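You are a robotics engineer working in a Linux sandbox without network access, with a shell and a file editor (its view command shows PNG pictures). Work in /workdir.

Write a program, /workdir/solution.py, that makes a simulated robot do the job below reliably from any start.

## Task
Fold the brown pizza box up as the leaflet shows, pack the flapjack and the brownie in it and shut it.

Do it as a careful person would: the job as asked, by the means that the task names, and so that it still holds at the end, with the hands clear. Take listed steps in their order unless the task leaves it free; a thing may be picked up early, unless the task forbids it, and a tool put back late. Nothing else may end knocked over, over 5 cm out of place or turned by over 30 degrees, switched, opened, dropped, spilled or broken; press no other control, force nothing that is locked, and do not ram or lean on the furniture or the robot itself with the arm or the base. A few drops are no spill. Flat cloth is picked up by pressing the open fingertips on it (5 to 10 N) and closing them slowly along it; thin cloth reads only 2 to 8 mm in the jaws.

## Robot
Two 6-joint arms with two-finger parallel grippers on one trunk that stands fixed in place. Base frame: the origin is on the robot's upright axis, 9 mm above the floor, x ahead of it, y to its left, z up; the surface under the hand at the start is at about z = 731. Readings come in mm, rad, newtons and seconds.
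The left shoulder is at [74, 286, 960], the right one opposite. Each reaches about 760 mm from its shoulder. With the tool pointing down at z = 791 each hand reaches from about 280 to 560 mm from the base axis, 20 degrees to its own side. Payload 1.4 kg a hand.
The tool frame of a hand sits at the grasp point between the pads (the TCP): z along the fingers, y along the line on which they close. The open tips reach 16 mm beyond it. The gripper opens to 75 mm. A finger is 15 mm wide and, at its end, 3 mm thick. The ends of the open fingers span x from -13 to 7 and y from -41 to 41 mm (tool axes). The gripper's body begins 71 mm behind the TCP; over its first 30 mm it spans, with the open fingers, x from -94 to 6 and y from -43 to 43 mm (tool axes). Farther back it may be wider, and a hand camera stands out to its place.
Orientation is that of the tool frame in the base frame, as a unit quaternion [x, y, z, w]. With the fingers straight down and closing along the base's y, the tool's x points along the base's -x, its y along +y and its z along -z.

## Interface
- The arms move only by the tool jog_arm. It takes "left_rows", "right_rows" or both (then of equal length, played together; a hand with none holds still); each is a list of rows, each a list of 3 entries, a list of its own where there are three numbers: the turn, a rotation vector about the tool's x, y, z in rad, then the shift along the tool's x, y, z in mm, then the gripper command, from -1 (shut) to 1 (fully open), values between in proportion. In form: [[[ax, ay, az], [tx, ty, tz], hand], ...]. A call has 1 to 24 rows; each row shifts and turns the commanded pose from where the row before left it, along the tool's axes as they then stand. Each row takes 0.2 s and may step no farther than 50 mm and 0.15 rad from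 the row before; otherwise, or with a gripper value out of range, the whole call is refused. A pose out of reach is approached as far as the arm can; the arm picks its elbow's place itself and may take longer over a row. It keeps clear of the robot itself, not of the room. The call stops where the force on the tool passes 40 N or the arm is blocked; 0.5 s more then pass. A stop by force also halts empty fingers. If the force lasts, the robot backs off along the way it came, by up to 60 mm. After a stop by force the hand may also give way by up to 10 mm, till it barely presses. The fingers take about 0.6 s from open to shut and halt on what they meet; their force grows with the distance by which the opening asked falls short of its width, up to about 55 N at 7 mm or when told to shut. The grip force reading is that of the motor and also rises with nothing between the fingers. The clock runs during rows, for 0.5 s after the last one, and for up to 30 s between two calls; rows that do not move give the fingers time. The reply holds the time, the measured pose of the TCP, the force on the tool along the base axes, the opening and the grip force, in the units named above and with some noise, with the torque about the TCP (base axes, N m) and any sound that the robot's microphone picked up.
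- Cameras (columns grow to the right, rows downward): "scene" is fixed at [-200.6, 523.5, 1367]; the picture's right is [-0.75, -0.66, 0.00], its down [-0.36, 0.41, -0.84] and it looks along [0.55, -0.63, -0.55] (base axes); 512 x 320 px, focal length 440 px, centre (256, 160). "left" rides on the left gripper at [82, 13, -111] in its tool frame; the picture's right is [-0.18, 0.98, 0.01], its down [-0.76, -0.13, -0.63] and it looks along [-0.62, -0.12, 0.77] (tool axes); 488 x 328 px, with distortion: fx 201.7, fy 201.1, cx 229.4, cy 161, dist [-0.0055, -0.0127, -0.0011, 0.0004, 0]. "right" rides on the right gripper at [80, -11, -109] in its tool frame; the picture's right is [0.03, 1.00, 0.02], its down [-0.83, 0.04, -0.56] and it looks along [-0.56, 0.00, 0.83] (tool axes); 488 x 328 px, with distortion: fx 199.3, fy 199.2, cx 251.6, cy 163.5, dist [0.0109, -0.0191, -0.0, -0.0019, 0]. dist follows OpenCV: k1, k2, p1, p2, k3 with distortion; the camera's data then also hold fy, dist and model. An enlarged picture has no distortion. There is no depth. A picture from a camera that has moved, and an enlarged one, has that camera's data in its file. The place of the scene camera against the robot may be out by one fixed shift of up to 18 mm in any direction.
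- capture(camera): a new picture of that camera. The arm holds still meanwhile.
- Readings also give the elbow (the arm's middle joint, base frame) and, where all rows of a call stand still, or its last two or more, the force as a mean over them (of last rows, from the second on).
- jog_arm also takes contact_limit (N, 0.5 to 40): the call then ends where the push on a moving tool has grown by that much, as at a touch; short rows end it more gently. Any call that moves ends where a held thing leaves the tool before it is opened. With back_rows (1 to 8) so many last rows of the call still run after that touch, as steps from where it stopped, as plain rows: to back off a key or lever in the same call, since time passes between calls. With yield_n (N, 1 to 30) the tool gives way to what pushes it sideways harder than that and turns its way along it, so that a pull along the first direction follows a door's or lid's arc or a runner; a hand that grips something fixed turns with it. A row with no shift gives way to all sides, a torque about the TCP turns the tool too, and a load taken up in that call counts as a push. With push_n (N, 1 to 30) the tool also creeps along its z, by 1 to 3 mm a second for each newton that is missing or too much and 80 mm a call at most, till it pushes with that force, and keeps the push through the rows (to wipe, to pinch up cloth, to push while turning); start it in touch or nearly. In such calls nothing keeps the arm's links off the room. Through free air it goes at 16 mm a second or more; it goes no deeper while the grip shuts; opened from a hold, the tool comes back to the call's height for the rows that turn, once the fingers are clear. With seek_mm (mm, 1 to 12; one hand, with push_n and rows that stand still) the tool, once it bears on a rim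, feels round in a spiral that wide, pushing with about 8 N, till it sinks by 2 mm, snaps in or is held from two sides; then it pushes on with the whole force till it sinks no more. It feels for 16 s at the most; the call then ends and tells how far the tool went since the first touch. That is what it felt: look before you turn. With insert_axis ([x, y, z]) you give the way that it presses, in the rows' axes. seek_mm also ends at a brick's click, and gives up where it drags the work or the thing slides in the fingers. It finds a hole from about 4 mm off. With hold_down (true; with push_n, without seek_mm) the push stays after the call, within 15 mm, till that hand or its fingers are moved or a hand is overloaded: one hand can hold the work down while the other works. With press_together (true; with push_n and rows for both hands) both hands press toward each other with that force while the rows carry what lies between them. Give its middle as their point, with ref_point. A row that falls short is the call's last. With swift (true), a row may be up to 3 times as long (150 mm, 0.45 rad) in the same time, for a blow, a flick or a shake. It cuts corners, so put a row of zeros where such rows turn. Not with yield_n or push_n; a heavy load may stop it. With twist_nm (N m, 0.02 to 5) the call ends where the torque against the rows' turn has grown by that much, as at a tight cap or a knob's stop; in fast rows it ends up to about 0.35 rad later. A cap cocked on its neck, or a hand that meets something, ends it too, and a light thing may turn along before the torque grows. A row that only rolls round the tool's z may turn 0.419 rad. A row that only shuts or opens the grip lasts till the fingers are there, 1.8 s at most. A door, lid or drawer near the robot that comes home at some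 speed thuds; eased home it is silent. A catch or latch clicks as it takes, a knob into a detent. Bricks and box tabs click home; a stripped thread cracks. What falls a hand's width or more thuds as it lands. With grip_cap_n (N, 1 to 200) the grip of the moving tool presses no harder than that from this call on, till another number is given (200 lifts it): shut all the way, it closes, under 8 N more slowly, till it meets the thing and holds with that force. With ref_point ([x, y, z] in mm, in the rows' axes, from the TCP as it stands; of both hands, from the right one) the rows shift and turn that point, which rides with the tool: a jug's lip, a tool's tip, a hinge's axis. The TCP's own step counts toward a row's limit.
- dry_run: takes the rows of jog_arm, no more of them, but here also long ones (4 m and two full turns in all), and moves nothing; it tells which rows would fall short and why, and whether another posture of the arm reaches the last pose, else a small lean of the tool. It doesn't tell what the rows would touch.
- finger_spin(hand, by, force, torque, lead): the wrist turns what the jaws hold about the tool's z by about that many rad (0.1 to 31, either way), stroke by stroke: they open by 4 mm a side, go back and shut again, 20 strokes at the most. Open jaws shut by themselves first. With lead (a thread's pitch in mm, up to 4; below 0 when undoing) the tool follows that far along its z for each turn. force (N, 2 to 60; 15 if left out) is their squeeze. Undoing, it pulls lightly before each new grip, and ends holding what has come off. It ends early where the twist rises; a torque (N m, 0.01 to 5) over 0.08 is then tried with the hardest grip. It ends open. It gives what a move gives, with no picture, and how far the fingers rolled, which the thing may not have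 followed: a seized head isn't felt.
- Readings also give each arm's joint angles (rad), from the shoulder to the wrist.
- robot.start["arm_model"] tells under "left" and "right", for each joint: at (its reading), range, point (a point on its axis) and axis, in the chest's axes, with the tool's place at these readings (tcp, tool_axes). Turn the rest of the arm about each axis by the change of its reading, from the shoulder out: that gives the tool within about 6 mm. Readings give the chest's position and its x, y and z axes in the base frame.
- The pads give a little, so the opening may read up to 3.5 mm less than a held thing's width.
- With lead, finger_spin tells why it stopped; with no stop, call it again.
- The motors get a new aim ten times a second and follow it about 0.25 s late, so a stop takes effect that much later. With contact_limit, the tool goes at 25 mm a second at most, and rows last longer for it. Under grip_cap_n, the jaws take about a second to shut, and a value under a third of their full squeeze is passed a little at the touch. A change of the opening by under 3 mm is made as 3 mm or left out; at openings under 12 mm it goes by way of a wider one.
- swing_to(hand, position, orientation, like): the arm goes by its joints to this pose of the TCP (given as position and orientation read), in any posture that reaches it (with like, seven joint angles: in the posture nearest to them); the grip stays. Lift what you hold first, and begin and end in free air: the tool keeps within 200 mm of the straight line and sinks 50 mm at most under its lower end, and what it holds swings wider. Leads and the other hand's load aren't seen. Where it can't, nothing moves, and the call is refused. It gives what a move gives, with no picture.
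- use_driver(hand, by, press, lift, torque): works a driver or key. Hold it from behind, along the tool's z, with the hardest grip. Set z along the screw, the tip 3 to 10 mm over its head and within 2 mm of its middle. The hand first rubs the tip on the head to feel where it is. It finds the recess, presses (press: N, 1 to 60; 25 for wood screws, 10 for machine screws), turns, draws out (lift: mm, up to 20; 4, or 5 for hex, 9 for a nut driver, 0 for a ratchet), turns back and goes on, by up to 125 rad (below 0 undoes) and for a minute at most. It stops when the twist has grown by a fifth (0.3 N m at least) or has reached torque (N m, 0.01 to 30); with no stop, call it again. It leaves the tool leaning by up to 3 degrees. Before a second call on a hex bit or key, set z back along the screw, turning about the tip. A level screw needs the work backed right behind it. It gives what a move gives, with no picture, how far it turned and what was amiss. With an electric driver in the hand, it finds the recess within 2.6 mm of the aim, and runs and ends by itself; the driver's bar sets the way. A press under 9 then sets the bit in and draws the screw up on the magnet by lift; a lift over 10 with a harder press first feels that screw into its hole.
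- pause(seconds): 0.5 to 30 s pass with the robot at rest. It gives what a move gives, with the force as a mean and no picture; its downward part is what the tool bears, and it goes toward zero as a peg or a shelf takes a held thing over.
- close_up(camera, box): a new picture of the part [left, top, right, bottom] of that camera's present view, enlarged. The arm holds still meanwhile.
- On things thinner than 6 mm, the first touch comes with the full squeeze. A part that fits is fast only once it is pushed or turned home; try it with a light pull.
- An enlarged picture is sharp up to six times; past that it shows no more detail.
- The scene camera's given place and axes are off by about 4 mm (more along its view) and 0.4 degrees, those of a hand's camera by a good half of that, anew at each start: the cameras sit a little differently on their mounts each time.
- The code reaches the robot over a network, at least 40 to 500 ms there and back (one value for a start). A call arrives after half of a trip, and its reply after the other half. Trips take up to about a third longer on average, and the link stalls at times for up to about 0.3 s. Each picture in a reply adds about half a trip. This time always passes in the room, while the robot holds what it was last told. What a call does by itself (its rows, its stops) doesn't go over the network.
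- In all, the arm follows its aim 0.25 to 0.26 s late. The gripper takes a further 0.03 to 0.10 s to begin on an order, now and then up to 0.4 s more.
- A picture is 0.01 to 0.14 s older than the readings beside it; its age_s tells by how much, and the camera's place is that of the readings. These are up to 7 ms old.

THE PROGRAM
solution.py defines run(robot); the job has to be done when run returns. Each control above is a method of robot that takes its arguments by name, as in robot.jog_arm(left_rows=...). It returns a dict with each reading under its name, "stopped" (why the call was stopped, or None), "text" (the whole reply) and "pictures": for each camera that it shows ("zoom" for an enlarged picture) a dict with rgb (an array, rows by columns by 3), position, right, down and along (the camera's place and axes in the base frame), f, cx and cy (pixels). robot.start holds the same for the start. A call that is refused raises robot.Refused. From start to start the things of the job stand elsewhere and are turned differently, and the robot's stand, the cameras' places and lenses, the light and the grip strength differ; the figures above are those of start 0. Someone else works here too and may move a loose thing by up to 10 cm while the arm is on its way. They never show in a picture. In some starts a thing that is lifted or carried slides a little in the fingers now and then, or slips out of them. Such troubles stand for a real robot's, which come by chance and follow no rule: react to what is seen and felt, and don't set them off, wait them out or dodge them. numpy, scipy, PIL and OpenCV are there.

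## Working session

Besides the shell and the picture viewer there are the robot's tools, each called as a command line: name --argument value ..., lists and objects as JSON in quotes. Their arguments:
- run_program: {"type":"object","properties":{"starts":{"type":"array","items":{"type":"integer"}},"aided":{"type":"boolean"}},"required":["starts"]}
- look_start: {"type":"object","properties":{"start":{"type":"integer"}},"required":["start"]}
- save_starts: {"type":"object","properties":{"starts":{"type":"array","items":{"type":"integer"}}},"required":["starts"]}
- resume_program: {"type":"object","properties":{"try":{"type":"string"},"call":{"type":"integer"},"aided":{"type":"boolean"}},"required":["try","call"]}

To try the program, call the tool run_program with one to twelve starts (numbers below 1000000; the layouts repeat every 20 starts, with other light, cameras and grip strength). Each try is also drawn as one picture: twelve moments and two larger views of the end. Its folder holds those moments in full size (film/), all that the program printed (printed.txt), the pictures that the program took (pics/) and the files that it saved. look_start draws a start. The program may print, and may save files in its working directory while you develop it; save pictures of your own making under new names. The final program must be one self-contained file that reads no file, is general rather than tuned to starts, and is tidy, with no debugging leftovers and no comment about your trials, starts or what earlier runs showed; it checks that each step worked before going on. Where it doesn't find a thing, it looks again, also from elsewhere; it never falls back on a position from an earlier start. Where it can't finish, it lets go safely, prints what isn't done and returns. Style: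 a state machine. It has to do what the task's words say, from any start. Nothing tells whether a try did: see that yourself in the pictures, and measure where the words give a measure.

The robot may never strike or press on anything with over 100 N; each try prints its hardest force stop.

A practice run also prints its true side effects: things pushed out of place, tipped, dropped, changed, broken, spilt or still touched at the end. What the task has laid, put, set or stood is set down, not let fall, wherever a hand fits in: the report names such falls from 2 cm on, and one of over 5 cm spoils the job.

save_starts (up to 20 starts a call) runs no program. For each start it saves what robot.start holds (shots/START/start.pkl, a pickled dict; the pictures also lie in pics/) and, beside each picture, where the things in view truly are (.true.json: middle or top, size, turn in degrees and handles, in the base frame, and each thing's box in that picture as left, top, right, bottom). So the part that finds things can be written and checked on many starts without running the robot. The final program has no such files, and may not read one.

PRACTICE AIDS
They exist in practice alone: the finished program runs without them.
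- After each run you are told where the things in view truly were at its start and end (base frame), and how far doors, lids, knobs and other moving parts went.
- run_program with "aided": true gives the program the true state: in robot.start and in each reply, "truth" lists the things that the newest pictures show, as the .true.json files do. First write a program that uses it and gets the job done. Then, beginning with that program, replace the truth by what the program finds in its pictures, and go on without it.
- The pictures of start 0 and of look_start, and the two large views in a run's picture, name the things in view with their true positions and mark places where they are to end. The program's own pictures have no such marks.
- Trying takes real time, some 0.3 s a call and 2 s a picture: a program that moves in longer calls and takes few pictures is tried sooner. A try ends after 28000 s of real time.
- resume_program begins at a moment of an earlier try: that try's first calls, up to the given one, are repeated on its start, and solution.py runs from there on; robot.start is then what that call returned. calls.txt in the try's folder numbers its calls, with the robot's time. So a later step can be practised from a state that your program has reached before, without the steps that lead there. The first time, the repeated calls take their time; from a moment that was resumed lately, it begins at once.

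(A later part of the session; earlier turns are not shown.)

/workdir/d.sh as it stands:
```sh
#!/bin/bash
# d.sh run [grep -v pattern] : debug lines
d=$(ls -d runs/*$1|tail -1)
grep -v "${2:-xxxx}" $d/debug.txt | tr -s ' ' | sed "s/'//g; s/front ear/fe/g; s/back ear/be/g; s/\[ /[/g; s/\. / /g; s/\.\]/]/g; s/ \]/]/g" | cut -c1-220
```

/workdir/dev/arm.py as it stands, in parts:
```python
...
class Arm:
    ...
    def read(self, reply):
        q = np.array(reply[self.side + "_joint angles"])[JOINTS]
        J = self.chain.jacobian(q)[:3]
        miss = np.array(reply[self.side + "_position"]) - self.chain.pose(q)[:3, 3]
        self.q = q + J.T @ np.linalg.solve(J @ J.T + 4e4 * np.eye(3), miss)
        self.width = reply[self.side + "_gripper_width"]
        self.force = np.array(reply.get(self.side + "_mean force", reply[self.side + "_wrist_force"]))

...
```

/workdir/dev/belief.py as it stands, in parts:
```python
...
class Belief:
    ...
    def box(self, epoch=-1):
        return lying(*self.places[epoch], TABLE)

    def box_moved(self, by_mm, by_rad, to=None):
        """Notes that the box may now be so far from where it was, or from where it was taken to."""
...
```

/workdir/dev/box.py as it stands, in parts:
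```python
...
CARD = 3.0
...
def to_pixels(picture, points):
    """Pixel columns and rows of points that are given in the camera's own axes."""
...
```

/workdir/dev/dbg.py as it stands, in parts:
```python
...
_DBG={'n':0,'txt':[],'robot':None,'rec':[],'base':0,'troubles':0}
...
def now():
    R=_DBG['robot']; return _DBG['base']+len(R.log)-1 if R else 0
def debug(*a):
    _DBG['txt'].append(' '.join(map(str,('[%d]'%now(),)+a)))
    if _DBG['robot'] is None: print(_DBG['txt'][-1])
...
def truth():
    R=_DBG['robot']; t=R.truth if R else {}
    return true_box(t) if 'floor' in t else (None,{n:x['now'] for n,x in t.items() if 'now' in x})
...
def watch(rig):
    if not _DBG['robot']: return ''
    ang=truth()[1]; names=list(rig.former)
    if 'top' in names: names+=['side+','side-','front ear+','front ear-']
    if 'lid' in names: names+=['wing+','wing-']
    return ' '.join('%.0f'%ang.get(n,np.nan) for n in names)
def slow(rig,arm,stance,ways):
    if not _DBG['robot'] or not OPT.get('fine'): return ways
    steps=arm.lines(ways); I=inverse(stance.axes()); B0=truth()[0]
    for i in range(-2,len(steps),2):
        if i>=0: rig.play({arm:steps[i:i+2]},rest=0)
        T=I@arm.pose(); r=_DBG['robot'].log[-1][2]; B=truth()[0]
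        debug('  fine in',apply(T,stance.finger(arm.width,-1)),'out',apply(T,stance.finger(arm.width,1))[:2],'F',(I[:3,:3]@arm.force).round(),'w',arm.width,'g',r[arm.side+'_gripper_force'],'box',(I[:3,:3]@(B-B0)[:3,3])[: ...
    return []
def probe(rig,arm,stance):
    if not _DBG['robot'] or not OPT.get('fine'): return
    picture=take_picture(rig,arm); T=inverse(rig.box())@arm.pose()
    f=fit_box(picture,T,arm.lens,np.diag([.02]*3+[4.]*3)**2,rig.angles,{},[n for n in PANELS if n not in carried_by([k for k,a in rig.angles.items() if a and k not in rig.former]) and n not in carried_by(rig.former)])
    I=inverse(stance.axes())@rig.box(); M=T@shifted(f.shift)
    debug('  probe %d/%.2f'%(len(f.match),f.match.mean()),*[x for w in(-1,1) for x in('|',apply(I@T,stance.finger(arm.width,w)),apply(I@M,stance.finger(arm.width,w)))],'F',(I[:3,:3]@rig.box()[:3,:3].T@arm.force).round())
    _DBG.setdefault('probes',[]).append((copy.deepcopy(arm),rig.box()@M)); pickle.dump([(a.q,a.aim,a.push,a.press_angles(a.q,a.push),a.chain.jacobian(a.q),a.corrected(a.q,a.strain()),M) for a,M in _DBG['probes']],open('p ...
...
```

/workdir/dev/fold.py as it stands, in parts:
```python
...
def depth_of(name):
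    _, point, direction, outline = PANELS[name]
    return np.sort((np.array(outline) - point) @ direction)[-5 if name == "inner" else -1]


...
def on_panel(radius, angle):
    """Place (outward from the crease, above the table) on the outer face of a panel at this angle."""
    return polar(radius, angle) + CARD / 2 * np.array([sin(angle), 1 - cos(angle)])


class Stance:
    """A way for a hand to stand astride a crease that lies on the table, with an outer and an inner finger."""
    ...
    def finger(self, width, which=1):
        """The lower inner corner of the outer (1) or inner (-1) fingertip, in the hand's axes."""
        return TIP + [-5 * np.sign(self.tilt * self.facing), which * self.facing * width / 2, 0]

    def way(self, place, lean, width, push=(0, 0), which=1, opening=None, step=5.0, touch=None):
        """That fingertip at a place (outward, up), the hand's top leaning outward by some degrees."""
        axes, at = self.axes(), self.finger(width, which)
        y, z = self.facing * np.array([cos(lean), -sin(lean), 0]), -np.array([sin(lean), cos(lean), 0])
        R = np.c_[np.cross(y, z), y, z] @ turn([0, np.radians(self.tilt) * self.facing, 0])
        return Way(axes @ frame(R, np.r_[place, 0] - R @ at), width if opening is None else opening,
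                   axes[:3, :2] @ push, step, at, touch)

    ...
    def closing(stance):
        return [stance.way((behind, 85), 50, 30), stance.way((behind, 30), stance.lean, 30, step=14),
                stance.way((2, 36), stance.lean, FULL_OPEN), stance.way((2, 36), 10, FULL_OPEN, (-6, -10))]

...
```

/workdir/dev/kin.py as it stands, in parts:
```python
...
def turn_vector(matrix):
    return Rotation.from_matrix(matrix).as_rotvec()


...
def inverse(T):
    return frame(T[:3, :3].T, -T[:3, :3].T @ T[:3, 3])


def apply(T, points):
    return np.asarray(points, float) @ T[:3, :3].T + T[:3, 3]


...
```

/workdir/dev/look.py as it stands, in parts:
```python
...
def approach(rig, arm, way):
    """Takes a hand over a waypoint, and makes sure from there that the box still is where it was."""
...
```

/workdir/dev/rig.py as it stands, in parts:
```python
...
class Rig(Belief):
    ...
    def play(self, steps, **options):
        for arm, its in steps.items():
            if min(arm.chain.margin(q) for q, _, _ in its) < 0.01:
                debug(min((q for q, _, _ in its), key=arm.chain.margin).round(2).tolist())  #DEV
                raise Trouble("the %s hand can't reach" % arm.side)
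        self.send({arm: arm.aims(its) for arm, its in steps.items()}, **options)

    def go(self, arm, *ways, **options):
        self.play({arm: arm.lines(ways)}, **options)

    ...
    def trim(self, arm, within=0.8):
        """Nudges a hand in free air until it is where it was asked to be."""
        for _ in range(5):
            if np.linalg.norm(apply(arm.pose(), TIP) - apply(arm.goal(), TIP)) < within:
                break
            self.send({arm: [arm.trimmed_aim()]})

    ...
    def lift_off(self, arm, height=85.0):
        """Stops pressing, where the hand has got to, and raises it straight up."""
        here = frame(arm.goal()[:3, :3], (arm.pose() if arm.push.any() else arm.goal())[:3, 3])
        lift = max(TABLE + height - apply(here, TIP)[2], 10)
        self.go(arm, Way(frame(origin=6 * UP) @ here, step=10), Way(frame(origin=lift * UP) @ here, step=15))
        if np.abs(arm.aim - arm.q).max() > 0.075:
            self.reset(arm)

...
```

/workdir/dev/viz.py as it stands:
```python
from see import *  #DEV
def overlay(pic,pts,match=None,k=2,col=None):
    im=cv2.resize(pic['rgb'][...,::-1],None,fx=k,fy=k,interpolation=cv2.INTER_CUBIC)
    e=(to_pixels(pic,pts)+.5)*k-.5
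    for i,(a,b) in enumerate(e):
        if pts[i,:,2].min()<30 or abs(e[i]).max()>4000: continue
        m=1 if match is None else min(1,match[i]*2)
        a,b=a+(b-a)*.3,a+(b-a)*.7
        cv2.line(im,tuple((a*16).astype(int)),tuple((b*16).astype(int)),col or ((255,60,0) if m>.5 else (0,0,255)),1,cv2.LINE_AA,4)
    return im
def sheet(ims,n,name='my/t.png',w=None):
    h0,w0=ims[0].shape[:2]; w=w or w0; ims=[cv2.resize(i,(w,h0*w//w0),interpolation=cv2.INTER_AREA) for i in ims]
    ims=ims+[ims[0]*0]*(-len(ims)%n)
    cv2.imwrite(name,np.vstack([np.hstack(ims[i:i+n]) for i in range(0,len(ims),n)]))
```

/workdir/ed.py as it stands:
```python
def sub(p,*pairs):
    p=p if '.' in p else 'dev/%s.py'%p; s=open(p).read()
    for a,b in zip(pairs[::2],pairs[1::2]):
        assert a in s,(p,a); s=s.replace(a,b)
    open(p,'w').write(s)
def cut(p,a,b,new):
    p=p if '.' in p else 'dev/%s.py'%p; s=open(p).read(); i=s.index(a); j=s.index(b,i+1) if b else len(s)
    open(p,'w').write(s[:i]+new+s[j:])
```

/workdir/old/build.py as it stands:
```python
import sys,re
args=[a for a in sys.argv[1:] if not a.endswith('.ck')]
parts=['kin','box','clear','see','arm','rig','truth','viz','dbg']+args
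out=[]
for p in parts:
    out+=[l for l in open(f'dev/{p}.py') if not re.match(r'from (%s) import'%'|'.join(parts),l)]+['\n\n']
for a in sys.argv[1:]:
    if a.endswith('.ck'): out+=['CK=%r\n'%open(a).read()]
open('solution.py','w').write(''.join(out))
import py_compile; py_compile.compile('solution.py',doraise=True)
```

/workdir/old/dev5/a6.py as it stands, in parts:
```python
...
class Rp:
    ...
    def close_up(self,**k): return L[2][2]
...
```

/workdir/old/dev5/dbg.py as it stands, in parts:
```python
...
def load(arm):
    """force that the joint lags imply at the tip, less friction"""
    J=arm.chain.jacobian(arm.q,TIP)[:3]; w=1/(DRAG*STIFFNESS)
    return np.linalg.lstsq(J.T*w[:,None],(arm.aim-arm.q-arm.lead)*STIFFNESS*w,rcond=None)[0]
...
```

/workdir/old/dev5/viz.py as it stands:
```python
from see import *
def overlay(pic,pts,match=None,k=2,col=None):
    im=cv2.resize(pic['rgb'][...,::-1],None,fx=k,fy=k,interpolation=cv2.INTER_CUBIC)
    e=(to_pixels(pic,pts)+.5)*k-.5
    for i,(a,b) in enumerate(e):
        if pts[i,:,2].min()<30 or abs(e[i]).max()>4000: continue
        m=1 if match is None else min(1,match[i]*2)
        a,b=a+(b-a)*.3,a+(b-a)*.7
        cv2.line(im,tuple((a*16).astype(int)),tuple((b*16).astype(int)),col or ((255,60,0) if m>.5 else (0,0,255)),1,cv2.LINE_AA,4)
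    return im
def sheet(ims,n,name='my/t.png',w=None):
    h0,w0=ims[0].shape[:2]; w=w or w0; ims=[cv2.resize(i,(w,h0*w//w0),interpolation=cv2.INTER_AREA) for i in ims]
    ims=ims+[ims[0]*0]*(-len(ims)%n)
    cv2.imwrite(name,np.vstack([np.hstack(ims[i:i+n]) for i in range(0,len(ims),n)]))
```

resume_program --try "051_start0" --call 99 --aided true

```text
start 0: the program crashed; ended at 280 s after 42 calls; force stops 0; side effects: bake box lid is still touched; picture: runs/053_start0/film.png
truly, at the start (base frame, mm): brown pizza box middle [324.0, -229.0, 733.0], turned 166.0 degrees; flapjack middle [310.0, 154.0, 752.0], turned 110.0 degrees; brown pizza box inside top [324.0, -231.0, 734.0], turned 166.0 degrees; brownie middle [377.0, 212.0, 752.0], turned -80.0 degrees; tray bake board middle [329.0, 182.0, 737.0], turned -68.0 degrees; brown pizza box right front ear middle [245.0, -89.0, 733.0], turned to -0.0 degrees (shut 90.0, open 0.0); brown pizza box inner wall middle [365.0, -64.0, 733.0], turned to 0.0 degrees (shut 90.0, open 0.0); brown pizza box wall top middle [359.0, -90.0, 733.0], turned to -0.0 degrees (shut 90.0, open 0.0); brown pizza box front wall middle [352.0, -117.0, 733.0], turned to -0.0 degrees (shut 90.0, open 0.0); brown pizza box right side middle [217.0, -203.0, 733.0], turned to 0.0 degrees (shut 90.0, open 0.0); brown pizza box back wall middle [297.0, -342.0, 733.0], turned to -0.0 degrees (shut 90.0, open 0.0); brown pizza box right back ear middle [190.0, -315.0, 733.0], turned to 0.0 degrees (shut 90.0, open 0.0); brown pizza box left side middle [432.0, -256.0, 733.0], turned to 0.0 degrees (shut 90.0, open 0.0); brown pizza box left front ear middle [460.0, -142.0, 733.0], turned to -0.0 degrees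 (shut 90.0, open 0.0); brown pizza box left back ear middle [404.0, -368.0, 733.0], turned to 0.0 degrees (shut 90.0, open 0.0); brown pizza box lid middle [270.0, -449.0, 733.0], turned to 0.0 degrees (shut 90.0, open 0.0)
truly, at the end (base frame, mm): brown pizza box middle [403.0, -206.0, 733.0], turned 171.0 degrees; flapjack middle [310.0, 154.0, 752.0], turned 110.0 degrees; brown pizza box inside top [403.0, -208.0, 734.0], turned 171.0 degrees; brownie middle [377.0, 212.0, 752.0], turned -80.0 degrees; brown pizza box right lid wing middle [269.0, -418.0, 733.0], turned to 0.1 degrees (shut 90.0, open 0.0); brown pizza box lid middle [369.0, -430.0, 733.0], turned to 0.0 degrees (shut 90.0, open 0.0); brown pizza box right back ear middle [276.0, -304.0, 733.0], turned to 0.0 degrees (shut 90.0, open 0.0); brown pizza box lid flap middle [353.0, -535.0, 733.0], turned to 0.0 degrees (shut 90.0, open 0.0); brown pizza box back wall middle [386.0, -321.0, 733.0], turned to -0.0 degrees (shut 90.0, open 0.0); brown pizza box left lid wing middle [468.0, -448.0, 733.0], turned to 0.0 degrees (shut 90.0, open 0.0); brown pizza box left back ear middle [495.0, -337.0, 733.0], turned to 0.0 degrees (shut 90.0, open 0.0); brown pizza box right side middle [293.0, -190.0, 733.0], turned to 0.0 degrees (shut 90.0, open 0.0); brown pizza box left side middle [512.0, -223.0, 733.0], turned to 0.1 degrees (shut 90.0, open 0.0); tray bake board middle [329.0, 182.0, 737.0], turned -68.0 degrees; box leaflet middle [599.0, -486.0, 864.0], turned -98.0 degrees; brown pizza box right front ear middle [311.0, -74.0, 733.0], turned to 0.0 degrees (shut 90.0, open 0.0)
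truly, parts that move: brown pizza box right front ear turns from 90 (shut) to 0 (open) degrees: -0 at the start, -0 to -0 on the way, 0 at the end; brown pizza box inner wall turns from 90 (shut) to 0 (open) degrees: 0 at the start, 0 to 0 on the way, -0 at the end; brown pizza box wall top turns from 90 (shut) to 0 (open) degrees: -0 at the start, -0 to -0 on the way, -0 at the end; brown pizza box front wall turns from 90 (shut) to 0 (open) degrees: -0 at the start, -0 to -0 on the way, 0 at the end; brown pizza box right side turns from 90 (shut) to 0 (open) degrees: 0 at the start, 0 to 0 on the way, 0 at the end; brown pizza box back wall turns from 90 (shut) to 0 (open) degrees: -0 at the start, -0 to -0 on the way, -0 at the end; brown pizza box right back ear turns from 90 (shut) to 0 (open) degrees: 0 at the start, 0 to 0 on the way, 0 at the end; brown pizza box left side turns from 90 (shut) to 0 (open) degrees: 0 at the start, 0 to 0.1 on the way, 0.1 at the end
Traceback (most recent call last):
  File "solution.py", line 2057, in run
    try: main(robot)
         ~~~~^^^^^^^
  File "solution.py", line 2067, in main
    if 'do' in OPT: exec(OPT['do'])
                    ~~~~^^^^^^^^^^^
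  File "<string>", line 1, in <module>
  File "solution.py", line 2133, in flex_test
    rig.go(arm,st.way(foot,lean,75,load,-1,step=8)); debug(name,lean,load); probe(rig,arm,st)
    ~~~~~~^^^^^^^^^^^^^^^^^^^^^^^^^^^^^^^^^^^^^^^^^
  File "solution.py", line 887, in go
    self.play({arm: arm.lines(ways)}, **options)
    ~~~~~~~~~^^^^^^^^^^^^^^^^^^^^^^^^^^^^^^^^^^^
  File "solution.py", line 884, in play
    self.send({arm: arm.aims(its) for arm, its in steps.items()}, **options)
    ~~~~~~~~~^^^^^^^^^^^^^^^^^^^^^^^^^^^^^^^^^^^^^^^^^^^^^^^^^^^^^^^^^^^^^^^
  File "solution.py", line 877, in send
    raise Trouble("a move was cut short: %s" % (stopped or "out of reach"))
<run_path>.Trouble: a move was cut short: out of reach
```

```bash
cd /workdir && ./d.sh 053_start0; python3 - <<'E'
import sys,pickle,numpy as np
sys.path.insert(0,'dev')
from kin import *
np.set_printoptions(precision=2,suppress=True,linewidth=200)
P=pickle.load(open('runs/053_start0/probes.pkl','rb'))
for q,aim,push,pa,J,T,M in P:
    d=np.r_[M[:3,3]-T[:3,3],1000*turn_vector(M[:3,:3]@T[:3,:3].T)]
    e=-0.1*J@pa; e[3:]*=1000
    f=-0.1*J@(aim-q); f[3:]*=1000
    print(push[:3].round(),'meas',d.round(1),'ff',e.round(1),'lag',f.round(1))
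E
```

```text
[101] look r 121/0.62 0.51 d 0.2 1.2 [395 -206 -9] [8 0 0] 
[109] side+ 3 (0, -26)
[110] probe 72/0.74 | [-24.5 -0.9 1.4] [-23.8 5.2 -1] | [49.6 -5.2 0.9] [50.3 1.2 -1.5] F [-2 27 0]
[111] side+ 3 (-5, -26)
[112] probe 69/0.75 | [-28.3 -1.9 2.3] [-24.3 4.9 -0.5] | [46.1 -7 1.5] [50.2 0.8 -1.3] F [-1 27 1]
[119] probe 90/0.64 | [-21.9 11.8 -2.8] [-22.3 13.5 -3.8] | [52.3 2.7 -3.2] [51.9 4.2 -4.2] F [-8 4 2]
[121] side+ 6 (0, -26)
[122] probe 81/0.70 | [-21.9 2.2 -0.9] [-22.5 8.4 -3.5] | [52 -4.8 -0.8] [51.4 1.5 -3.5] F [-5 27 1]
[123] side+ 6 (-5, -26)
[124] probe 81/0.69 | [-26 1.1 -0.8] [-22.8 8.6 -3.4] | [48.2 -6.7 -1.1] [51.5 1.6 -3.5] F [1 27 -1]
[132] side+ 3 (0, -13)
[133] probe 74/0.73 | [-24 2.5 -1.4] [-24.4 6 -2.1] | [50.2 -1.9 -2] [49.9 1.5 -2.6] F [2 14 -1]
[136] look r 67/0.67 0.55 d 0.3 1.7 [395 -207 -9] [8 1 0] 
[141] end t=280 wall=58 cpu=2 19:51:26
[  0.   0. -26.] meas [ 0.9  2.1  6.3  8.7 -4.8 -1.7] ff [ 2.5  2.5  7.3 14.6 -8.1 -0.1] lag [ 2.8  2.8  7.7 15.5 -9.4  0. ]
[ -5.   1. -26.] meas [  4.1   2.    7.3   8.  -15.5  -0.5] ff [  6.5   2.1   8.1  13.8 -23.   -3.1] lag [  6.7   2.5   8.4  14.7 -24.1  -2.5]
[0. 0. 0.] meas [-0.2  1.   1.6  3.4  1.8 -0.2] ff [0. 0. 0. 0. 0. 0.] lag [-0.7  0.8  1.1  1.4  0.8  2.3]
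[  0.   0. -26.] meas [-0.2  2.6  6.3  9.7 -2.5  1.2] ff [ 1.9  2.5  7.5 15.  -5.9 -0.2] lag [ 1.9  2.9  8.  16.1 -6.9  0.8]
[ -5.   1. -26.] meas [  3.3   1.8   7.9  10.4 -13.2  -3. ] ff [  5.9   2.1   8.2  14.3 -20.7  -3.2] lag [  5.7   2.7   8.6  15.5 -21.4  -1.6]
[  0.   0. -13.] meas [-0.2  0.6  3.4  5.2 -0.  -1.1] ff [ 1.2  1.3  3.7  7.5 -4.1 -0.1] lag [ 1.4  1.6  4.1  8.  -4.3 -0.2]
```

```bash
cd /workdir
python3 - <<'E'
from ed import *
sub('dbg','''    for i in range(-2,len(steps),2):
        if i>=0: rig.play({arm:steps[i:i+2]},rest=0)
''','''    n=OPT['fine']
    for i in range(-n,len(steps),n):
        if i>=0: rig.play({arm:steps[i:i+n]},rest=0)
''','''watch(rig))
    return []''','''watch(rig))
        if OPT.get('zoom') and arm.width>53:
            x,y=to_pixels(rig.robot.start['pictures'][arm.side],apply(inverse(arm.lens),stance.finger(arm.width,1)))
            im=rig.robot.close_up(camera=arm.side,box=[int(x-30),int(y-20),int(x+30),int(y+20)])['pictures']['zoom']['rgb'][...,::-1]
            cv2.imwrite('sn%04d.jpg'%now(),(255*(im/255.)**.6).astype('uint8'))
    return []''')
sub('dbg',"return ' '.join('%.0f'%ang.get(n,np.nan) for n in names)","return ' '.join(('%.1f' if OPT.get('fine') else '%.0f')%ang.get(n,np.nan) for n in names)")
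E
python3 build.py runs/051_start0/sides_99.ck fine=1 zoom=1 turns=1
```

```text
resume at call 99
```

resume_program --try "051_start0" --call 99 --aided true

```text
start 0: the program ran to its end; ended at 264 s after 35 calls; force stops 0; side effects: none; picture: runs/054_start0/film.png
truly, at the start (base frame, mm): brown pizza box middle [324.0, -229.0, 733.0], turned 166.0 degrees; flapjack middle [310.0, 154.0, 752.0], turned 110.0 degrees; brown pizza box inside top [324.0, -231.0, 734.0], turned 166.0 degrees; brownie middle [377.0, 212.0, 752.0], turned -80.0 degrees; tray bake board middle [329.0, 182.0, 737.0], turned -68.0 degrees; brown pizza box right front ear middle [245.0, -89.0, 733.0], turned to -0.0 degrees (shut 90.0, open 0.0); brown pizza box inner wall middle [365.0, -64.0, 733.0], turned to 0.0 degrees (shut 90.0, open 0.0); brown pizza box wall top middle [359.0, -90.0, 733.0], turned to -0.0 degrees (shut 90.0, open 0.0); brown pizza box front wall middle [352.0, -117.0, 733.0], turned to -0.0 degrees (shut 90.0, open 0.0); brown pizza box right side middle [217.0, -203.0, 733.0], turned to 0.0 degrees (shut 90.0, open 0.0); brown pizza box back wall middle [297.0, -342.0, 733.0], turned to -0.0 degrees (shut 90.0, open 0.0); brown pizza box right back ear middle [190.0, -315.0, 733.0], turned to 0.0 degrees (shut 90.0, open 0.0); brown pizza box left side middle [432.0, -256.0, 733.0], turned to 0.0 degrees (shut 90.0, open 0.0); brown pizza box left front ear middle [460.0, -142.0, 733.0], turned to -0.0 degrees (shut 90.0, open 0.0); brown pizza box left back ear middle [404.0, -368.0, 733.0], turned to 0.0 degrees (shut 90.0, open 0.0); brown pizza box lid middle [270.0, -449.0, 733.0], turned to 0.0 degrees (shut 90.0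, open 0.0)
truly, at the end (base frame, mm): brown pizza box middle [394.0, -207.0, 733.0], turned 171.0 degrees; flapjack middle [310.0, 154.0, 752.0], turned 110.0 degrees; brown pizza box inside top [394.0, -208.0, 734.0], turned 171.0 degrees; brownie middle [377.0, 212.0, 752.0], turned -80.0 degrees; brown pizza box left side middle [503.0, -224.0, 733.0], turned to 0.0 degrees (shut 90.0, open 0.0); brown pizza box back wall middle [376.0, -321.0, 733.0], turned to 0.0 degrees (shut 90.0, open 0.0); brown pizza box left back ear middle [485.0, -338.0, 733.0], turned to 0.0 degrees (shut 90.0, open 0.0); brown pizza box right side middle [285.0, -189.0, 733.0], turned to 0.0 degrees (shut 90.0, open 0.0); brown pizza box front wall middle [413.0, -92.0, 733.0], turned to 0.1 degrees (shut 90.0, open 0.0); brown pizza box right back ear middle [267.0, -303.0, 733.0], turned to 0.1 degrees (shut 90.0, open 0.0); brown pizza box left front ear middle [522.0, -108.0, 733.0], turned to 0.0 degrees (shut 90.0, open 0.0); brown pizza box wall top middle [417.0, -65.0, 733.0], turned to -0.0 degrees (shut 90.0, open 0.0); brown pizza box inner wall middle [421.0, -39.0, 733.0], turned to -0.0 degrees (shut 90.0, open 0.0); brown pizza box right front ear middle [304.0, -73.0, 733.0], turned to 0.1 degrees (shut 90.0, open 0.0); brown pizza box lid middle [358.0, -430.0, 733.0], turned to -0.0 degrees (shut 90.0, open 0.0); yellow t-shirt middle [600.0, -94.0, 764.0], its own corners (two of the hem, then the upper outer ends) [[542.0, -76.0, 732.0], [599.0, -91.0, 733.0], [628.0, -202.0, 732.0], [557.0, -8.0, 732.0]], the middle of its top edge [676.0, -132.0, 736.0], 20% lying open
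truly, parts that move: brown pizza box right front ear turns from 90 (shut) to 0 (open) degrees: -0 at the start, -0 to 0.1 on the way, 0.1 at the end; brown pizza box inner wall turns from 90 (shut) to 0 (open) degrees: 0 at the start, 0 to 0 on the way, -0 at the end; brown pizza box wall top turns from 90 (shut) to 0 (open) degrees: -0 at the start, -0 to -0 on the way, -0 at the end; brown pizza box front wall turns from 90 (shut) to 0 (open) degrees: -0 at the start, -0 to 0.1 on the way, 0.1 at the end; brown pizza box right side turns from 90 (shut) to 0 (open) degrees: 0 at the start, 0 to 0 on the way, 0 at the end; brown pizza box back wall turns from 90 (shut) to 0 (open) degrees: -0 at the start, -0 to -0 on the way, 0 at the end; brown pizza box right back ear turns from 90 (shut) to 0 (open) degrees: 0 at the start, 0 to 0.1 on the way, 0.1 at the end; brown pizza box left side turns from 90 (shut) to 0 (open) degrees: 0 at the start, 0 to 11.3 on the way, 0 at the end
```

```bash
cd /workdir && ./d.sh 054_start0 | sed -n 4,12p; python3 show.py runs/054_start0 sn 3 480 2>&1 | tail -1; cat show.py | head -20
```

```text
[109] pry side+ 17 66.0
[109] fine in [-22.8 -1.6 1.3] out [43.2 -5] F [10 20 -0] w 66.0 g 14.9 box [0 0] 0.2
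[111] fine in [-23.1 -1.7 1.4] out [42.9 -2.6] F [10 20 -1] w 66.0 g 14.4 box [-0.2 0] 3.5
[113] fine in [-23.3 -1.5 1.1] out [42.2 -0.1] F [10 18 -1] w 65.6 g 13.7 box [-0.3 0] 6.3
[115] fine in [-25.2 -1.7 2.3] out [38.7 2.3] F [8 19 0] w 64.0 g 14.7 box [-3 0.8] 8.9
[117] fine in [-25.8 -1.8 2.3] out [37.9 4] F [11 19 -1] w 64.0 g 13.9 box [-3 0.8] 11.3
[119] fine in [-27.3 -1.8 3.4] out [21.7 3.8] F [7 20 -0] w 49.4 g 0.0 box [-6.2 1.5] 0.0
[120] fine in [-27.7 -1.7 3.4] out [21 5.2] F [10 18 0] w 49.2 g 0.0 box [-6.3 1.5] 0.0
[121] fine in [-28.1 -1.6 3.3] out [20.3 7.1] F [10 18 -2] w 49.2 g 0.0 box [-6.4 1.5] 0.0
IndexError: list index out of range
import sys,glob,cv2,os,numpy as np
# usage: show.py [run-dir-glob|-] pattern|numbers cols width
sys.path.insert(0,'dev')
from viz import sheet
d=sorted(glob.glob('runs/*' if sys.argv[1]=='-' else 'runs/*'+sys.argv[1]))[-1]
a=sys.argv[2]
fs=sorted(glob.glob(d+'/'+a+'*.jpg')) if a in('sn','ov') else [glob.glob(d+'/??%03d.jpg'%int(n))[0] for n in a.split(',')]
sheet([cv2.imread(f) for f in fs],int(sys.argv[3]),w=int(sys.argv[4]))
```

```bash
cd /workdir && python3 show.py 054_start0 sn 3 480
```

```text
(no output)
```

View /workdir/my/t.png

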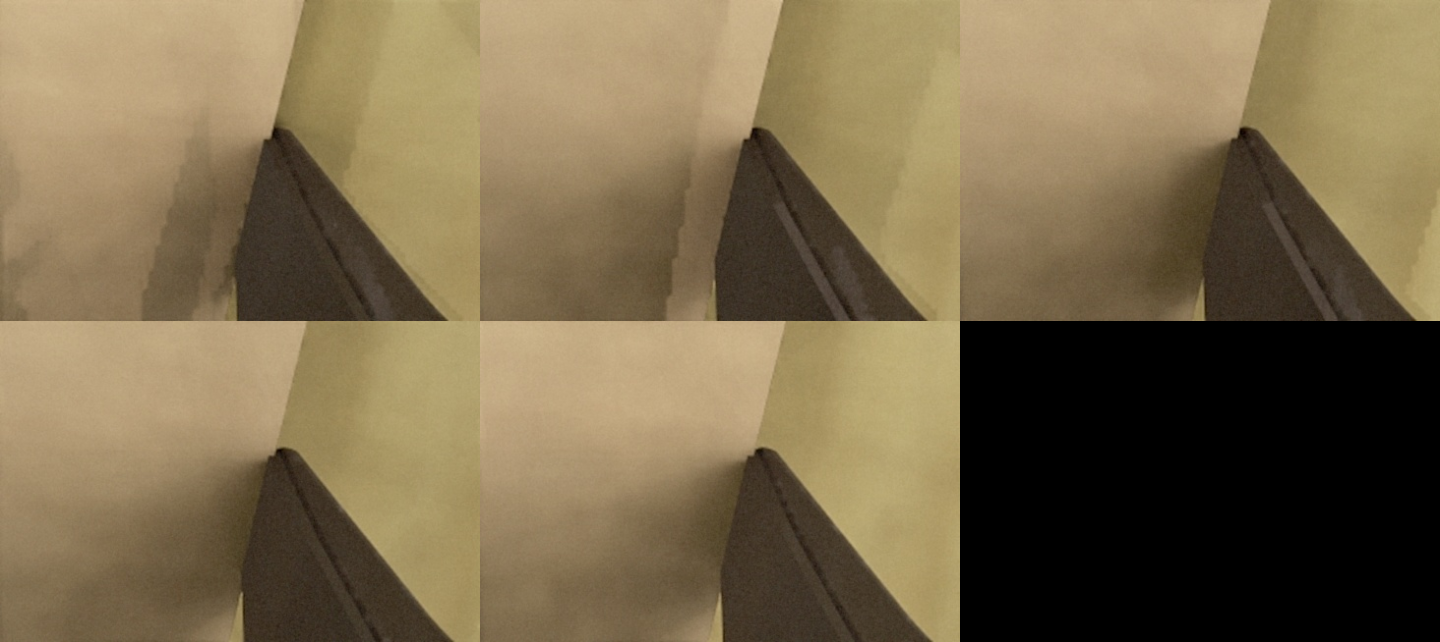

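```bash
cd /workdir && for s in 0 7 12 13 19; do echo "== $s"; ./d.sh 051_start$s "look\|seen\|==\|choose" | awk '/pry/{print; p=1; next} /bent/{print; n++; if(n==1) exit} p&&/follow [0-9]+ \[[^]]*\] \[[^]]*\] \[[^]]*\] [0-9]/{printf "%s:%s ", $NF, $4} END{print ""}' | tail -4; done; grep -h "pry" runs/051_start{12,19}/debug.txt
```

```text
== 0
[194] pry side+ 17 64.6
[210] pry side+ 20 69.2
19:[4.2 32:[3.8 43:[3.8 56:[4.1 56:[4.6 56:[5.1 80:[5.6 101:[5.6 124:[5.3 134:[4.7 126:[4.4 114:[5.5 121:[6.8 125:[7.9 125:[8.7 126:[9.5 132:[10.2 [244] bent side+ 132

== 7
[155] pry side+ 17 71.5
24:[4.2 35:[3.8 43:[3.9 59:[4.4 78:[4.7 80:[4.7 83:[5.3 84:[5.7 116:[6 134:[5.7 135:[5.2 [199] bent side+ 135

== 12
[100] pry side+ 17 66.3
[115] pry side+ 20 61.1
32:[4.2 47:[3.8 55:[3.4 58:[3.7 75:[3.9 85:[3.7 88:[3.8 89:[4.4 89:[5 92:[5.5 124:[5.9 135:[5.8 [145] bent side+ 135

== 13
[142] pry side+ 22 69.1
[154] pry side+ 16 67.2
25:[4.2 37:[3.3 44:[3 59:[3.7 80:[4.1 86:[4 91:[4.4 97:[5.1 102:[5.6 134:[5.8 135:[5.4 [194] bent side+ 135

== 19
[160] pry side+ 17 69.4
26:[4.2 38:[3.7 49:[3.9 68:[4.4 86:[4.7 96:[4.7 123:[5.1 135:[5.1 [183] bent side+ 135

[100] pry side+ 17 66.3
[115] pry side+ 20 61.1
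[165] pry side- 17 66.0
[168] ! TROUBLE a move was cut short: out of reach ['sides', '<genexpr>', 'stands', 'pry', 'inspect', 'view', 'travel', 'play', 'send']
[160] pry side+ 17 69.4
[201] pry side- 17 66.6
```

```bash
cd /workdir && python3 - <<'E'
import re
s=open('dev/dbg.py').read()
s=s[:s.index('def probe(')]
s+='''def pry_test(job,name,cases):
    rig=job.rig; arm=rig.right; st=Stance(rig,name); depth=depth_of(name)
    approach(rig,arm,st.way((depth-69,3),3,75,which=-1))
    A=lambda:truth()[1].get(name,np.nan)
    def stroke(G,load,lean0,top):
        foot=(depth+6-75,CARD)
        def rolled(angle,span):
            reach=on_panel(depth,angle)-(depth-span,CARD)
            return st.way(foot,-np.degrees(np.arctan2(reach[1],reach[0])),np.linalg.norm(reach),load,-1,opening=50,step=4.5)
        rig.go(arm,st.way((foot[0],10),4,75,which=-1,step=12)); rig.trim(arm)
        rig.go(arm,st.way(foot,lean0,75,which=-1,step=3),st.way(foot,lean0,75,(0,load[1]),-1,step=8)); a0=A(); B0=truth()[0]
        rig.go(arm,st.way(foot,lean0-.5,69,load,-1,opening=50,step=100),rest=5,grip_cap_n=G)
        span=arm.width; out=[]; g=lambda:_DBG['robot'].log[-1][2]['right_gripper_force']
        for a in np.arange(5,26,2.):
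            rig.go(arm,rolled(a,span),rest=0)
            if arm.width<53: break
            out.append('%.1f/%.1f/%.0f'%(A(),arm.width,g()))
            if A()>top: break
        held=arm.width>53
        if held: rig.go(arm,rolled(0,span),st.way(foot,3,span,(0,-6),-1,opening=50,step=12))
        rig.go(arm,st.way((foot[0],3),3,75,(0,-3),which=-1,step=12),st.way((foot[0],10),3,75,which=-1))
        B=truth()[0]; M=B@inverse(B0); M[:3,3]+=(np.eye(3)-M[:3,:3])@(rig.box()-B0)[:3,3]; M=M@rig.box(); rig.box_moved(1,.01,[*M[:2,3],np.arctan2(M[1,0],M[0,0])])
        debug(G,load,lean0,'from %.1f span'%a0,span,'HELD' if held else 'slip',out[-3:],'rest %.1f'%A(),'moved',(B-B0)[:2,3])
    for case in cases: stroke(*case)
    rig.lift_off(arm)
    raise Stop
'''
open('dev/dbg.py','w').write(s)
E
python3 build.py runs/051_start0/sides_99.ck 'do=pry_test(job,"side+",[(G,(-3,-26),1,14) for G in (7,10,13,17,22)]+[c for G in (7,10,13,17,22) for c in ((12,(-3,-26),1,4),(G,(-3,-26),1,14))])'
```

```text
resume at call 99
```

resume_program --try "051_start0" --call 99 --aided true

```text
start 0: the program ran to its end; ended at 518 s after 220 calls; force stops 0; side effects: none; picture: runs/055_start0/film.png
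truly, at the start (base frame, mm): brown pizza box middle [324.0, -229.0, 733.0], turned 166.0 degrees; flapjack middle [310.0, 154.0, 752.0], turned 110.0 degrees; brown pizza box inside top [324.0, -231.0, 734.0], turned 166.0 degrees; brownie middle [377.0, 212.0, 752.0], turned -80.0 degrees; tray bake board middle [329.0, 182.0, 737.0], turned -68.0 degrees; brown pizza box right front ear middle [245.0, -89.0, 733.0], turned to -0.0 degrees (shut 90.0, open 0.0); brown pizza box inner wall middle [365.0, -64.0, 733.0], turned to 0.0 degrees (shut 90.0, open 0.0); brown pizza box wall top middle [359.0, -90.0, 733.0], turned to -0.0 degrees (shut 90.0, open 0.0); brown pizza box front wall middle [352.0, -117.0, 733.0], turned to -0.0 degrees (shut 90.0, open 0.0); brown pizza box right side middle [217.0, -203.0, 733.0], turned to 0.0 degrees (shut 90.0, open 0.0); brown pizza box back wall middle [297.0, -342.0, 733.0], turned to -0.0 degrees (shut 90.0, open 0.0); brown pizza box right back ear middle [190.0, -315.0, 733.0], turned to 0.0 degrees (shut 90.0, open 0.0); brown pizza box left side middle [432.0, -256.0, 733.0], turned to 0.0 degrees (shut 90.0, open 0.0); brown pizza box left front ear middle [460.0, -142.0, 733.0], turned to -0.0 degrees (shut 90.0, open 0.0); brown pizza box left back ear middle [404.0, -368.0, 733.0], turned to 0.0 degrees (shut 90.0, open 0.0); brown pizza box lid middle [270.0, -449.0, 733.0], turned to 0.0 degrees (shut 90.0, open 0.0)
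truly, at the end (base frame, mm): brown pizza box middle [300.0, -207.0, 733.0], turned -180.0 degrees; flapjack middle [310.0, 154.0, 752.0], turned 110.0 degrees; brown pizza box inside top [300.0, -209.0, 734.0], turned -180.0 degrees; brownie middle [377.0, 212.0, 752.0], turned -80.0 degrees; brown pizza box left side middle [411.0, -207.0, 734.0], turned to 3.1 degrees (shut 90.0, open 0.0); brown pizza box left back ear middle [411.0, -322.0, 734.0], turned to 0.2 degrees (shut 90.0, open 0.0); brown pizza box left front ear middle [411.0, -90.0, 734.0], turned to 0.0 degrees (shut 90.0, open 0.0); brown pizza box front wall middle [300.0, -92.0, 733.0], turned to 0.1 degrees (shut 90.0, open 0.0); brown pizza box back wall middle [301.0, -323.0, 733.0], turned to 0.0 degrees (shut 90.0, open 0.0); brown pizza box wall top middle [300.0, -64.0, 733.0], turned to -0.0 degrees (shut 90.0, open 0.0); brown pizza box inner wall middle [300.0, -37.0, 733.0], turned to 0.0 degrees (shut 90.0, open 0.0); yellow t-shirt middle [599.0, -94.0, 763.0], its own corners (two of the hem, then the upper outer ends) [[532.0, -78.0, 733.0], [598.0, -91.0, 733.0], [628.0, -202.0, 732.0], [557.0, -8.0, 732.0]], the middle of its top edge [677.0, -132.0, 736.0], 20% lying open; brown pizza box right side middle [190.0, -208.0, 733.0], turned to 0.0 degrees (shut 90.0, open 0.0); brown pizza box left lid wing middle [402.0, -437.0, 733.0], turned to 0.0 degrees (shut 90.0, open 0.0); brown pizza box right back ear middle [190.0, -323.0, 733.0], turned to 0.1 degrees (shut 90.0, open 0.0); brown pizza box right front ear middle [190.0, -90.0, 733.0], turned to 0.0 degrees (shut 90.0, open 0.0)
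truly, parts that move: brown pizza box right front ear turns from 90 (shut) to 0 (open) degrees: -0 at the start, -0 to -0 on the way, 0 at the end; brown pizza box inner wall turns from 90 (shut) to 0 (open) degrees: 0 at the start, 0 to 0 on the way, 0 at the end; brown pizza box wall top turns from 90 (shut) to 0 (open) degrees: -0 at the start, -0 to -0 on the way, -0 at the end; brown pizza box front wall turns from 90 (shut) to 0 (open) degrees: -0 at the start, -0 to 0.1 on the way, 0.1 at the end; brown pizza box right side turns from 90 (shut) to 0 (open) degrees: 0 at the start, 0 to 0 on the way, 0 at the end; brown pizza box back wall turns from 90 (shut) to 0 (open) degrees: -0 at the start, -0 to -0 on the way, 0 at the end; brown pizza box right back ear turns from 90 (shut) to 0 (open) degrees: 0 at the start, 0 to 0.1 on the way, 0.1 at the end; brown pizza box left side turns from 90 (shut) to 0 (open) degrees: 0 at the start, 0 to 16.2 on the way, 3.1 at the end
```

```bash
cd /workdir && ./d.sh 055_start0
```

```text
[101] look r 121/0.63 0.51 d 0.2 1.2 [395 -206 -9] [8 0 0] 
[118] 7 (-3, -26) 1 from 0.1 span 73.6 HELD [11.2/73.0/5, 13.1/72.8/5, 14.9/72.8/4] rest 0.3 moved [-5.4 0.2]
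[135] 10 (-3, -26) 1 from 0.3 span 73.0 HELD [11.1/72.2/11, 13.3/72.2/10, 14.7/72.0/9] rest 0.6 moved [-7.9 0.5]
[152] 13 (-3, -26) 1 from 0.6 span 72.4 HELD [11.2/72.0/12, 13.3/72.0/12, 15.4/71.6/10] rest 1.2 moved [-8.7 0.3]
[169] 17 (-3, -26) 1 from 1.2 span 72.0 HELD [12.7/71.4/16, 14.0/71.2/16, 16.2/71.0/14] rest 1.5 moved [-8.8 0.2]
[186] 22 (-3, -26) 1 from 1.5 span 74.0 HELD [12.0/73.6/18, 14.0/73.2/17, 14.7/64.4/9] rest 0.8 moved [-2.2 0.2]
[198] 12 (-3, -26) 1 from 0.8 span 72.2 HELD [3.5/72.0/14, 5.6/72.0/14] rest 1.5 moved [-7.5 0.2]
[212] 7 (-3, -26) 1 from 1.5 span 72.0 HELD [10.7/71.6/4, 11.9/71.4/4, 14.2/71.2/3] rest 1.9 moved [-6.3 -0]
[223] 12 (-3, -26) 1 from 1.6 span 73.8 HELD [4.3/73.8/12] rest 1.9 moved [-8.3 0.1]
[240] 10 (-3, -26) 1 from 1.9 span 72.4 HELD [12.7/72.0/9, 13.5/72.0/8, 15.6/71.6/7] rest 2.1 moved [-5.7 -0.3]
[251] 12 (-3, -26) 1 from 2.1 span 72.2 HELD [4.9/72.2/15] rest 2.2 moved [-8.1 -0.1]
[268] 13 (-3, -26) 1 from 2.2 span 74.2 HELD [12.3/73.6/9, 13.8/73.6/8, 16.1/73.2/16] rest 2.2 moved [-6.1 -0.1]
[279] 12 (-3, -26) 1 from 1.9 span 74.0 HELD [4.8/74.0/12] rest 2.8 moved [-6.9 -0.1]
[296] 17 (-3, -26) 1 from 2.7 span 73.6 HELD [12.2/73.2/16, 13.7/73.0/15, 15.7/72.8/14] rest 2.2 moved [-5.9 -0.6]
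[307] 12 (-3, -26) 1 from 2.2 span 72.6 HELD [4.5/72.6/15] rest 2.9 moved [-6.5 -0.4]
[318] 22 (-3, -26) 1 from 2.9 span 64.8 slip [7.4/53.2/12, 8.7/53.2/16, 10.4/53.0/15] rest 3.1 moved [-6.5 -0.5]
[319] end t=518 wall=720 cpu=3 19:58:11
```

```bash
cd /workdir
python3 - <<'E'
from ed import *
sub('dbg','''        foot=(depth+6-75,CARD)
''','''        foot=(depth+8-75,CARD)
        if A()>.25: rig.go(arm,st.way((foot[0]-16,10),0,75,which=-1,step=12),st.way((foot[0]-16,3),3,75,(0,-10),which=-1),st.way((foot[0]-16,12),0,75,which=-1,step=12))
''','''        for a in np.arange(5,26,2.):''','''        for a in np.r_[6,11:26:2.]:''',"'%.1f/%.1f/%.0f'%(A(),arm.width,g())","'%.1f/%.1f/%.0f/%.0f'%(A(),arm.width,g(),(truth()[0]-B0)[0,3])",
"rig.go(arm,st.way((foot[0],3),3,75,(0,-3),which=-1,step=12),st.way((foot[0],10),3,75,which=-1))","rig.go(arm,st.way((foot[0],8),3,75,which=-1,step=20),st.way((foot[0],12),3,75,which=-1))")
E
python3 build.py runs/051_start0/sides_99.ck 'do=pry_test(job,"side+",[(G,(-L,-26),lean,14) for G,L,lean in ((12,2.5,3),(12,2.5,5),(12,2.5,0),(12,2.5,-1),(12,0,3),(12,0,1.5),(17,5,1),(17,2.5,3),(12,5,3),(9,0,2),(15,0,2),(15,-2,2))])'
```

```text
resume at call 99
```

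resume_program --try "051_start0" --call 99 --aided true

```text
start 0: the program ran to its end; ended at 461 s after 159 calls; force stops 0; side effects: none; picture: runs/056_start0/film.png
truly, at the start (base frame, mm): brown pizza box middle [324.0, -229.0, 733.0], turned 166.0 degrees; flapjack middle [310.0, 154.0, 752.0], turned 110.0 degrees; brown pizza box inside top [324.0, -231.0, 734.0], turned 166.0 degrees; brownie middle [377.0, 212.0, 752.0], turned -80.0 degrees; tray bake board middle [329.0, 182.0, 737.0], turned -68.0 degrees; brown pizza box right front ear middle [245.0, -89.0, 733.0], turned to -0.0 degrees (shut 90.0, open 0.0); brown pizza box inner wall middle [365.0, -64.0, 733.0], turned to 0.0 degrees (shut 90.0, open 0.0); brown pizza box wall top middle [359.0, -90.0, 733.0], turned to -0.0 degrees (shut 90.0, open 0.0); brown pizza box front wall middle [352.0, -117.0, 733.0], turned to -0.0 degrees (shut 90.0, open 0.0); brown pizza box right side middle [217.0, -203.0, 733.0], turned to 0.0 degrees (shut 90.0, open 0.0); brown pizza box back wall middle [297.0, -342.0, 733.0], turned to -0.0 degrees (shut 90.0, open 0.0); brown pizza box right back ear middle [190.0, -315.0, 733.0], turned to 0.0 degrees (shut 90.0, open 0.0); brown pizza box left side middle [432.0, -256.0, 733.0], turned to 0.0 degrees (shut 90.0, open 0.0); brown pizza box left front ear middle [460.0, -142.0, 733.0], turned to -0.0 degrees (shut 90.0, open 0.0); brown pizza box left back ear middle [404.0, -368.0, 733.0], turned to 0.0 degrees (shut 90.0, open 0.0); brown pizza box lid middle [270.0, -449.0, 733.0], turned to 0.0 degrees (shut 90.0, open 0.0)
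truly, at the end (base frame, mm): brown pizza box middle [368.0, -208.0, 733.0], turned 172.0 degrees; flapjack middle [310.0, 154.0, 752.0], turned 110.0 degrees; brown pizza box inside top [368.0, -210.0, 734.0], turned 172.0 degrees; brownie middle [377.0, 212.0, 752.0], turned -80.0 degrees; brown pizza box left side middle [478.0, -223.0, 734.0], turned to 3.4 degrees (shut 90.0, open 0.0); brown pizza box left front ear middle [493.0, -106.0, 734.0], turned to -0.0 degrees (shut 90.0, open 0.0); brown pizza box left back ear middle [462.0, -337.0, 734.0], turned to 0.1 degrees (shut 90.0, open 0.0); yellow t-shirt middle [599.0, -94.0, 764.0], its own corners (two of the hem, then the upper outer ends) [[532.0, -77.0, 733.0], [597.0, -91.0, 733.0], [628.0, -202.0, 732.0], [557.0, -8.0, 732.0]], the middle of its top edge [677.0, -132.0, 736.0], 20% lying open; brown pizza box front wall middle [383.0, -93.0, 733.0], turned to 0.1 degrees (shut 90.0, open 0.0); brown pizza box back wall middle [353.0, -323.0, 733.0], turned to 0.0 degrees (shut 90.0, open 0.0); brown pizza box wall top middle [387.0, -66.0, 733.0], turned to -0.0 degrees (shut 90.0, open 0.0); brown pizza box inner wall middle [390.0, -40.0, 733.0], turned to -0.0 degrees (shut 90.0, open 0.0); brown pizza box right side middle [258.0, -194.0, 733.0], turned to 0.0 degrees (shut 90.0, open 0.0); brown pizza box left lid wing middle [437.0, -449.0, 733.0], turned to 0.0 degrees (shut 90.0, open 0.0); brown pizza box right front ear middle [274.0, -77.0, 733.0], turned to 0.0 degrees (shut 90.0, open 0.0); brown pizza box lid middle [338.0, -432.0, 733.0], turned to -0.0 degrees (shut 90.0, open 0.0)
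truly, parts that move: brown pizza box right front ear turns from 90 (shut) to 0 (open) degrees: -0 at the start, -0 to -0 on the way, 0 at the end; brown pizza box inner wall turns from 90 (shut) to 0 (open) degrees: 0 at the start, 0 to 0 on the way, -0 at the end; brown pizza box wall top turns from 90 (shut) to 0 (open) degrees: -0 at the start, -0 to -0 on the way, -0 at the end; brown pizza box front wall turns from 90 (shut) to 0 (open) degrees: -0 at the start, -0 to 0.1 on the way, 0.1 at the end; brown pizza box right side turns from 90 (shut) to 0 (open) degrees: 0 at the start, 0 to 0 on the way, 0 at the end; brown pizza box back wall turns from 90 (shut) to 0 (open) degrees: -0 at the start, -0 to -0 on the way, 0 at the end; brown pizza box right back ear turns from 90 (shut) to 0 (open) degrees: 0 at the start, 0 to 0 on the way, 0 at the end; brown pizza box left side turns from 90 (shut) to 0 (open) degrees: 0 at the start, 0 to 16.2 on the way, 3.4 at the end
```

```bash
cd /workdir && ./d.sh 056_start0
```

```text
[101] look r 118/0.64 0.53 d 0.1 1.2 [395 -206 -9] [8 0 0] 
[115] 12 (-2.5, -26) 3 from 0.1 span 61.6 HELD [11.3/61.2/13/0, 13.9/61.0/12/0, 15.9/60.8/11/0] rest 0.8 moved [-5.7 0.1]
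[127] 12 (-2.5, -26) 5 from -0.0 span 54.2 slip [9.7/53.8/14/1] rest 1.3 moved [-4.7 0.3]
[142] 12 (-2.5, -26) 0 from 0.0 span 69.6 slip [7.9/69.4/10/0, 10.3/69.2/9/0, 11.7/69.0/8/0] rest 1.1 moved [0.3 -0.1]
[156] 12 (-2.5, -26) -1 from 0.0 span 70.6 slip [1.4/70.6/10/0, 6.5/70.4/9/0, 2.0/55.2/0/1] rest 2.0 moved [0.4 -0.5]
[170] 12 (0, -26) 3 from -0.0 span 57.2 HELD [6.9/56.8/14/1, 11.9/56.8/14/1, 14.3/56.4/13/1] rest 0.9 moved [-4.4 0.3]
[186] 12 (0, -26) 1.5 from 0.1 span 64.4 HELD [11.3/64.0/15/1, 13.2/63.6/14/1, 15.3/63.6/14/1] rest 0.7 moved [-2 -0.3]
[202] 17 (-5, -26) 1 from 0.6 span 64.2 HELD [12.1/63.8/17/0, 13.8/63.6/15/0, 16.2/63.4/15/0] rest 1.1 moved [-3.9 0.3]
[213] 17 (-2.5, -26) 3 from 1.5 span 52.8 slip [] rest 3.3 moved [2.1 -0.4]
[224] 12 (-5, -26) 3 from 3.1 span 50.8 slip [] rest 3.1 moved [-2.9 0.6]
[235] 9 (0, -26) 2 from 2.9 span 51.0 slip [] rest 4.0 moved [0.6 -0.5]
[246] 15 (0, -26) 2 from 3.6 span 51.4 slip [] rest 3.9 moved [0.7 -0.4]
[257] 15 (2, -26) 2 from 3.9 span 52.0 slip [] rest 3.4 moved [1.7 -0.9]
[258] end t=461 wall=766 cpu=3 20:11:42
```

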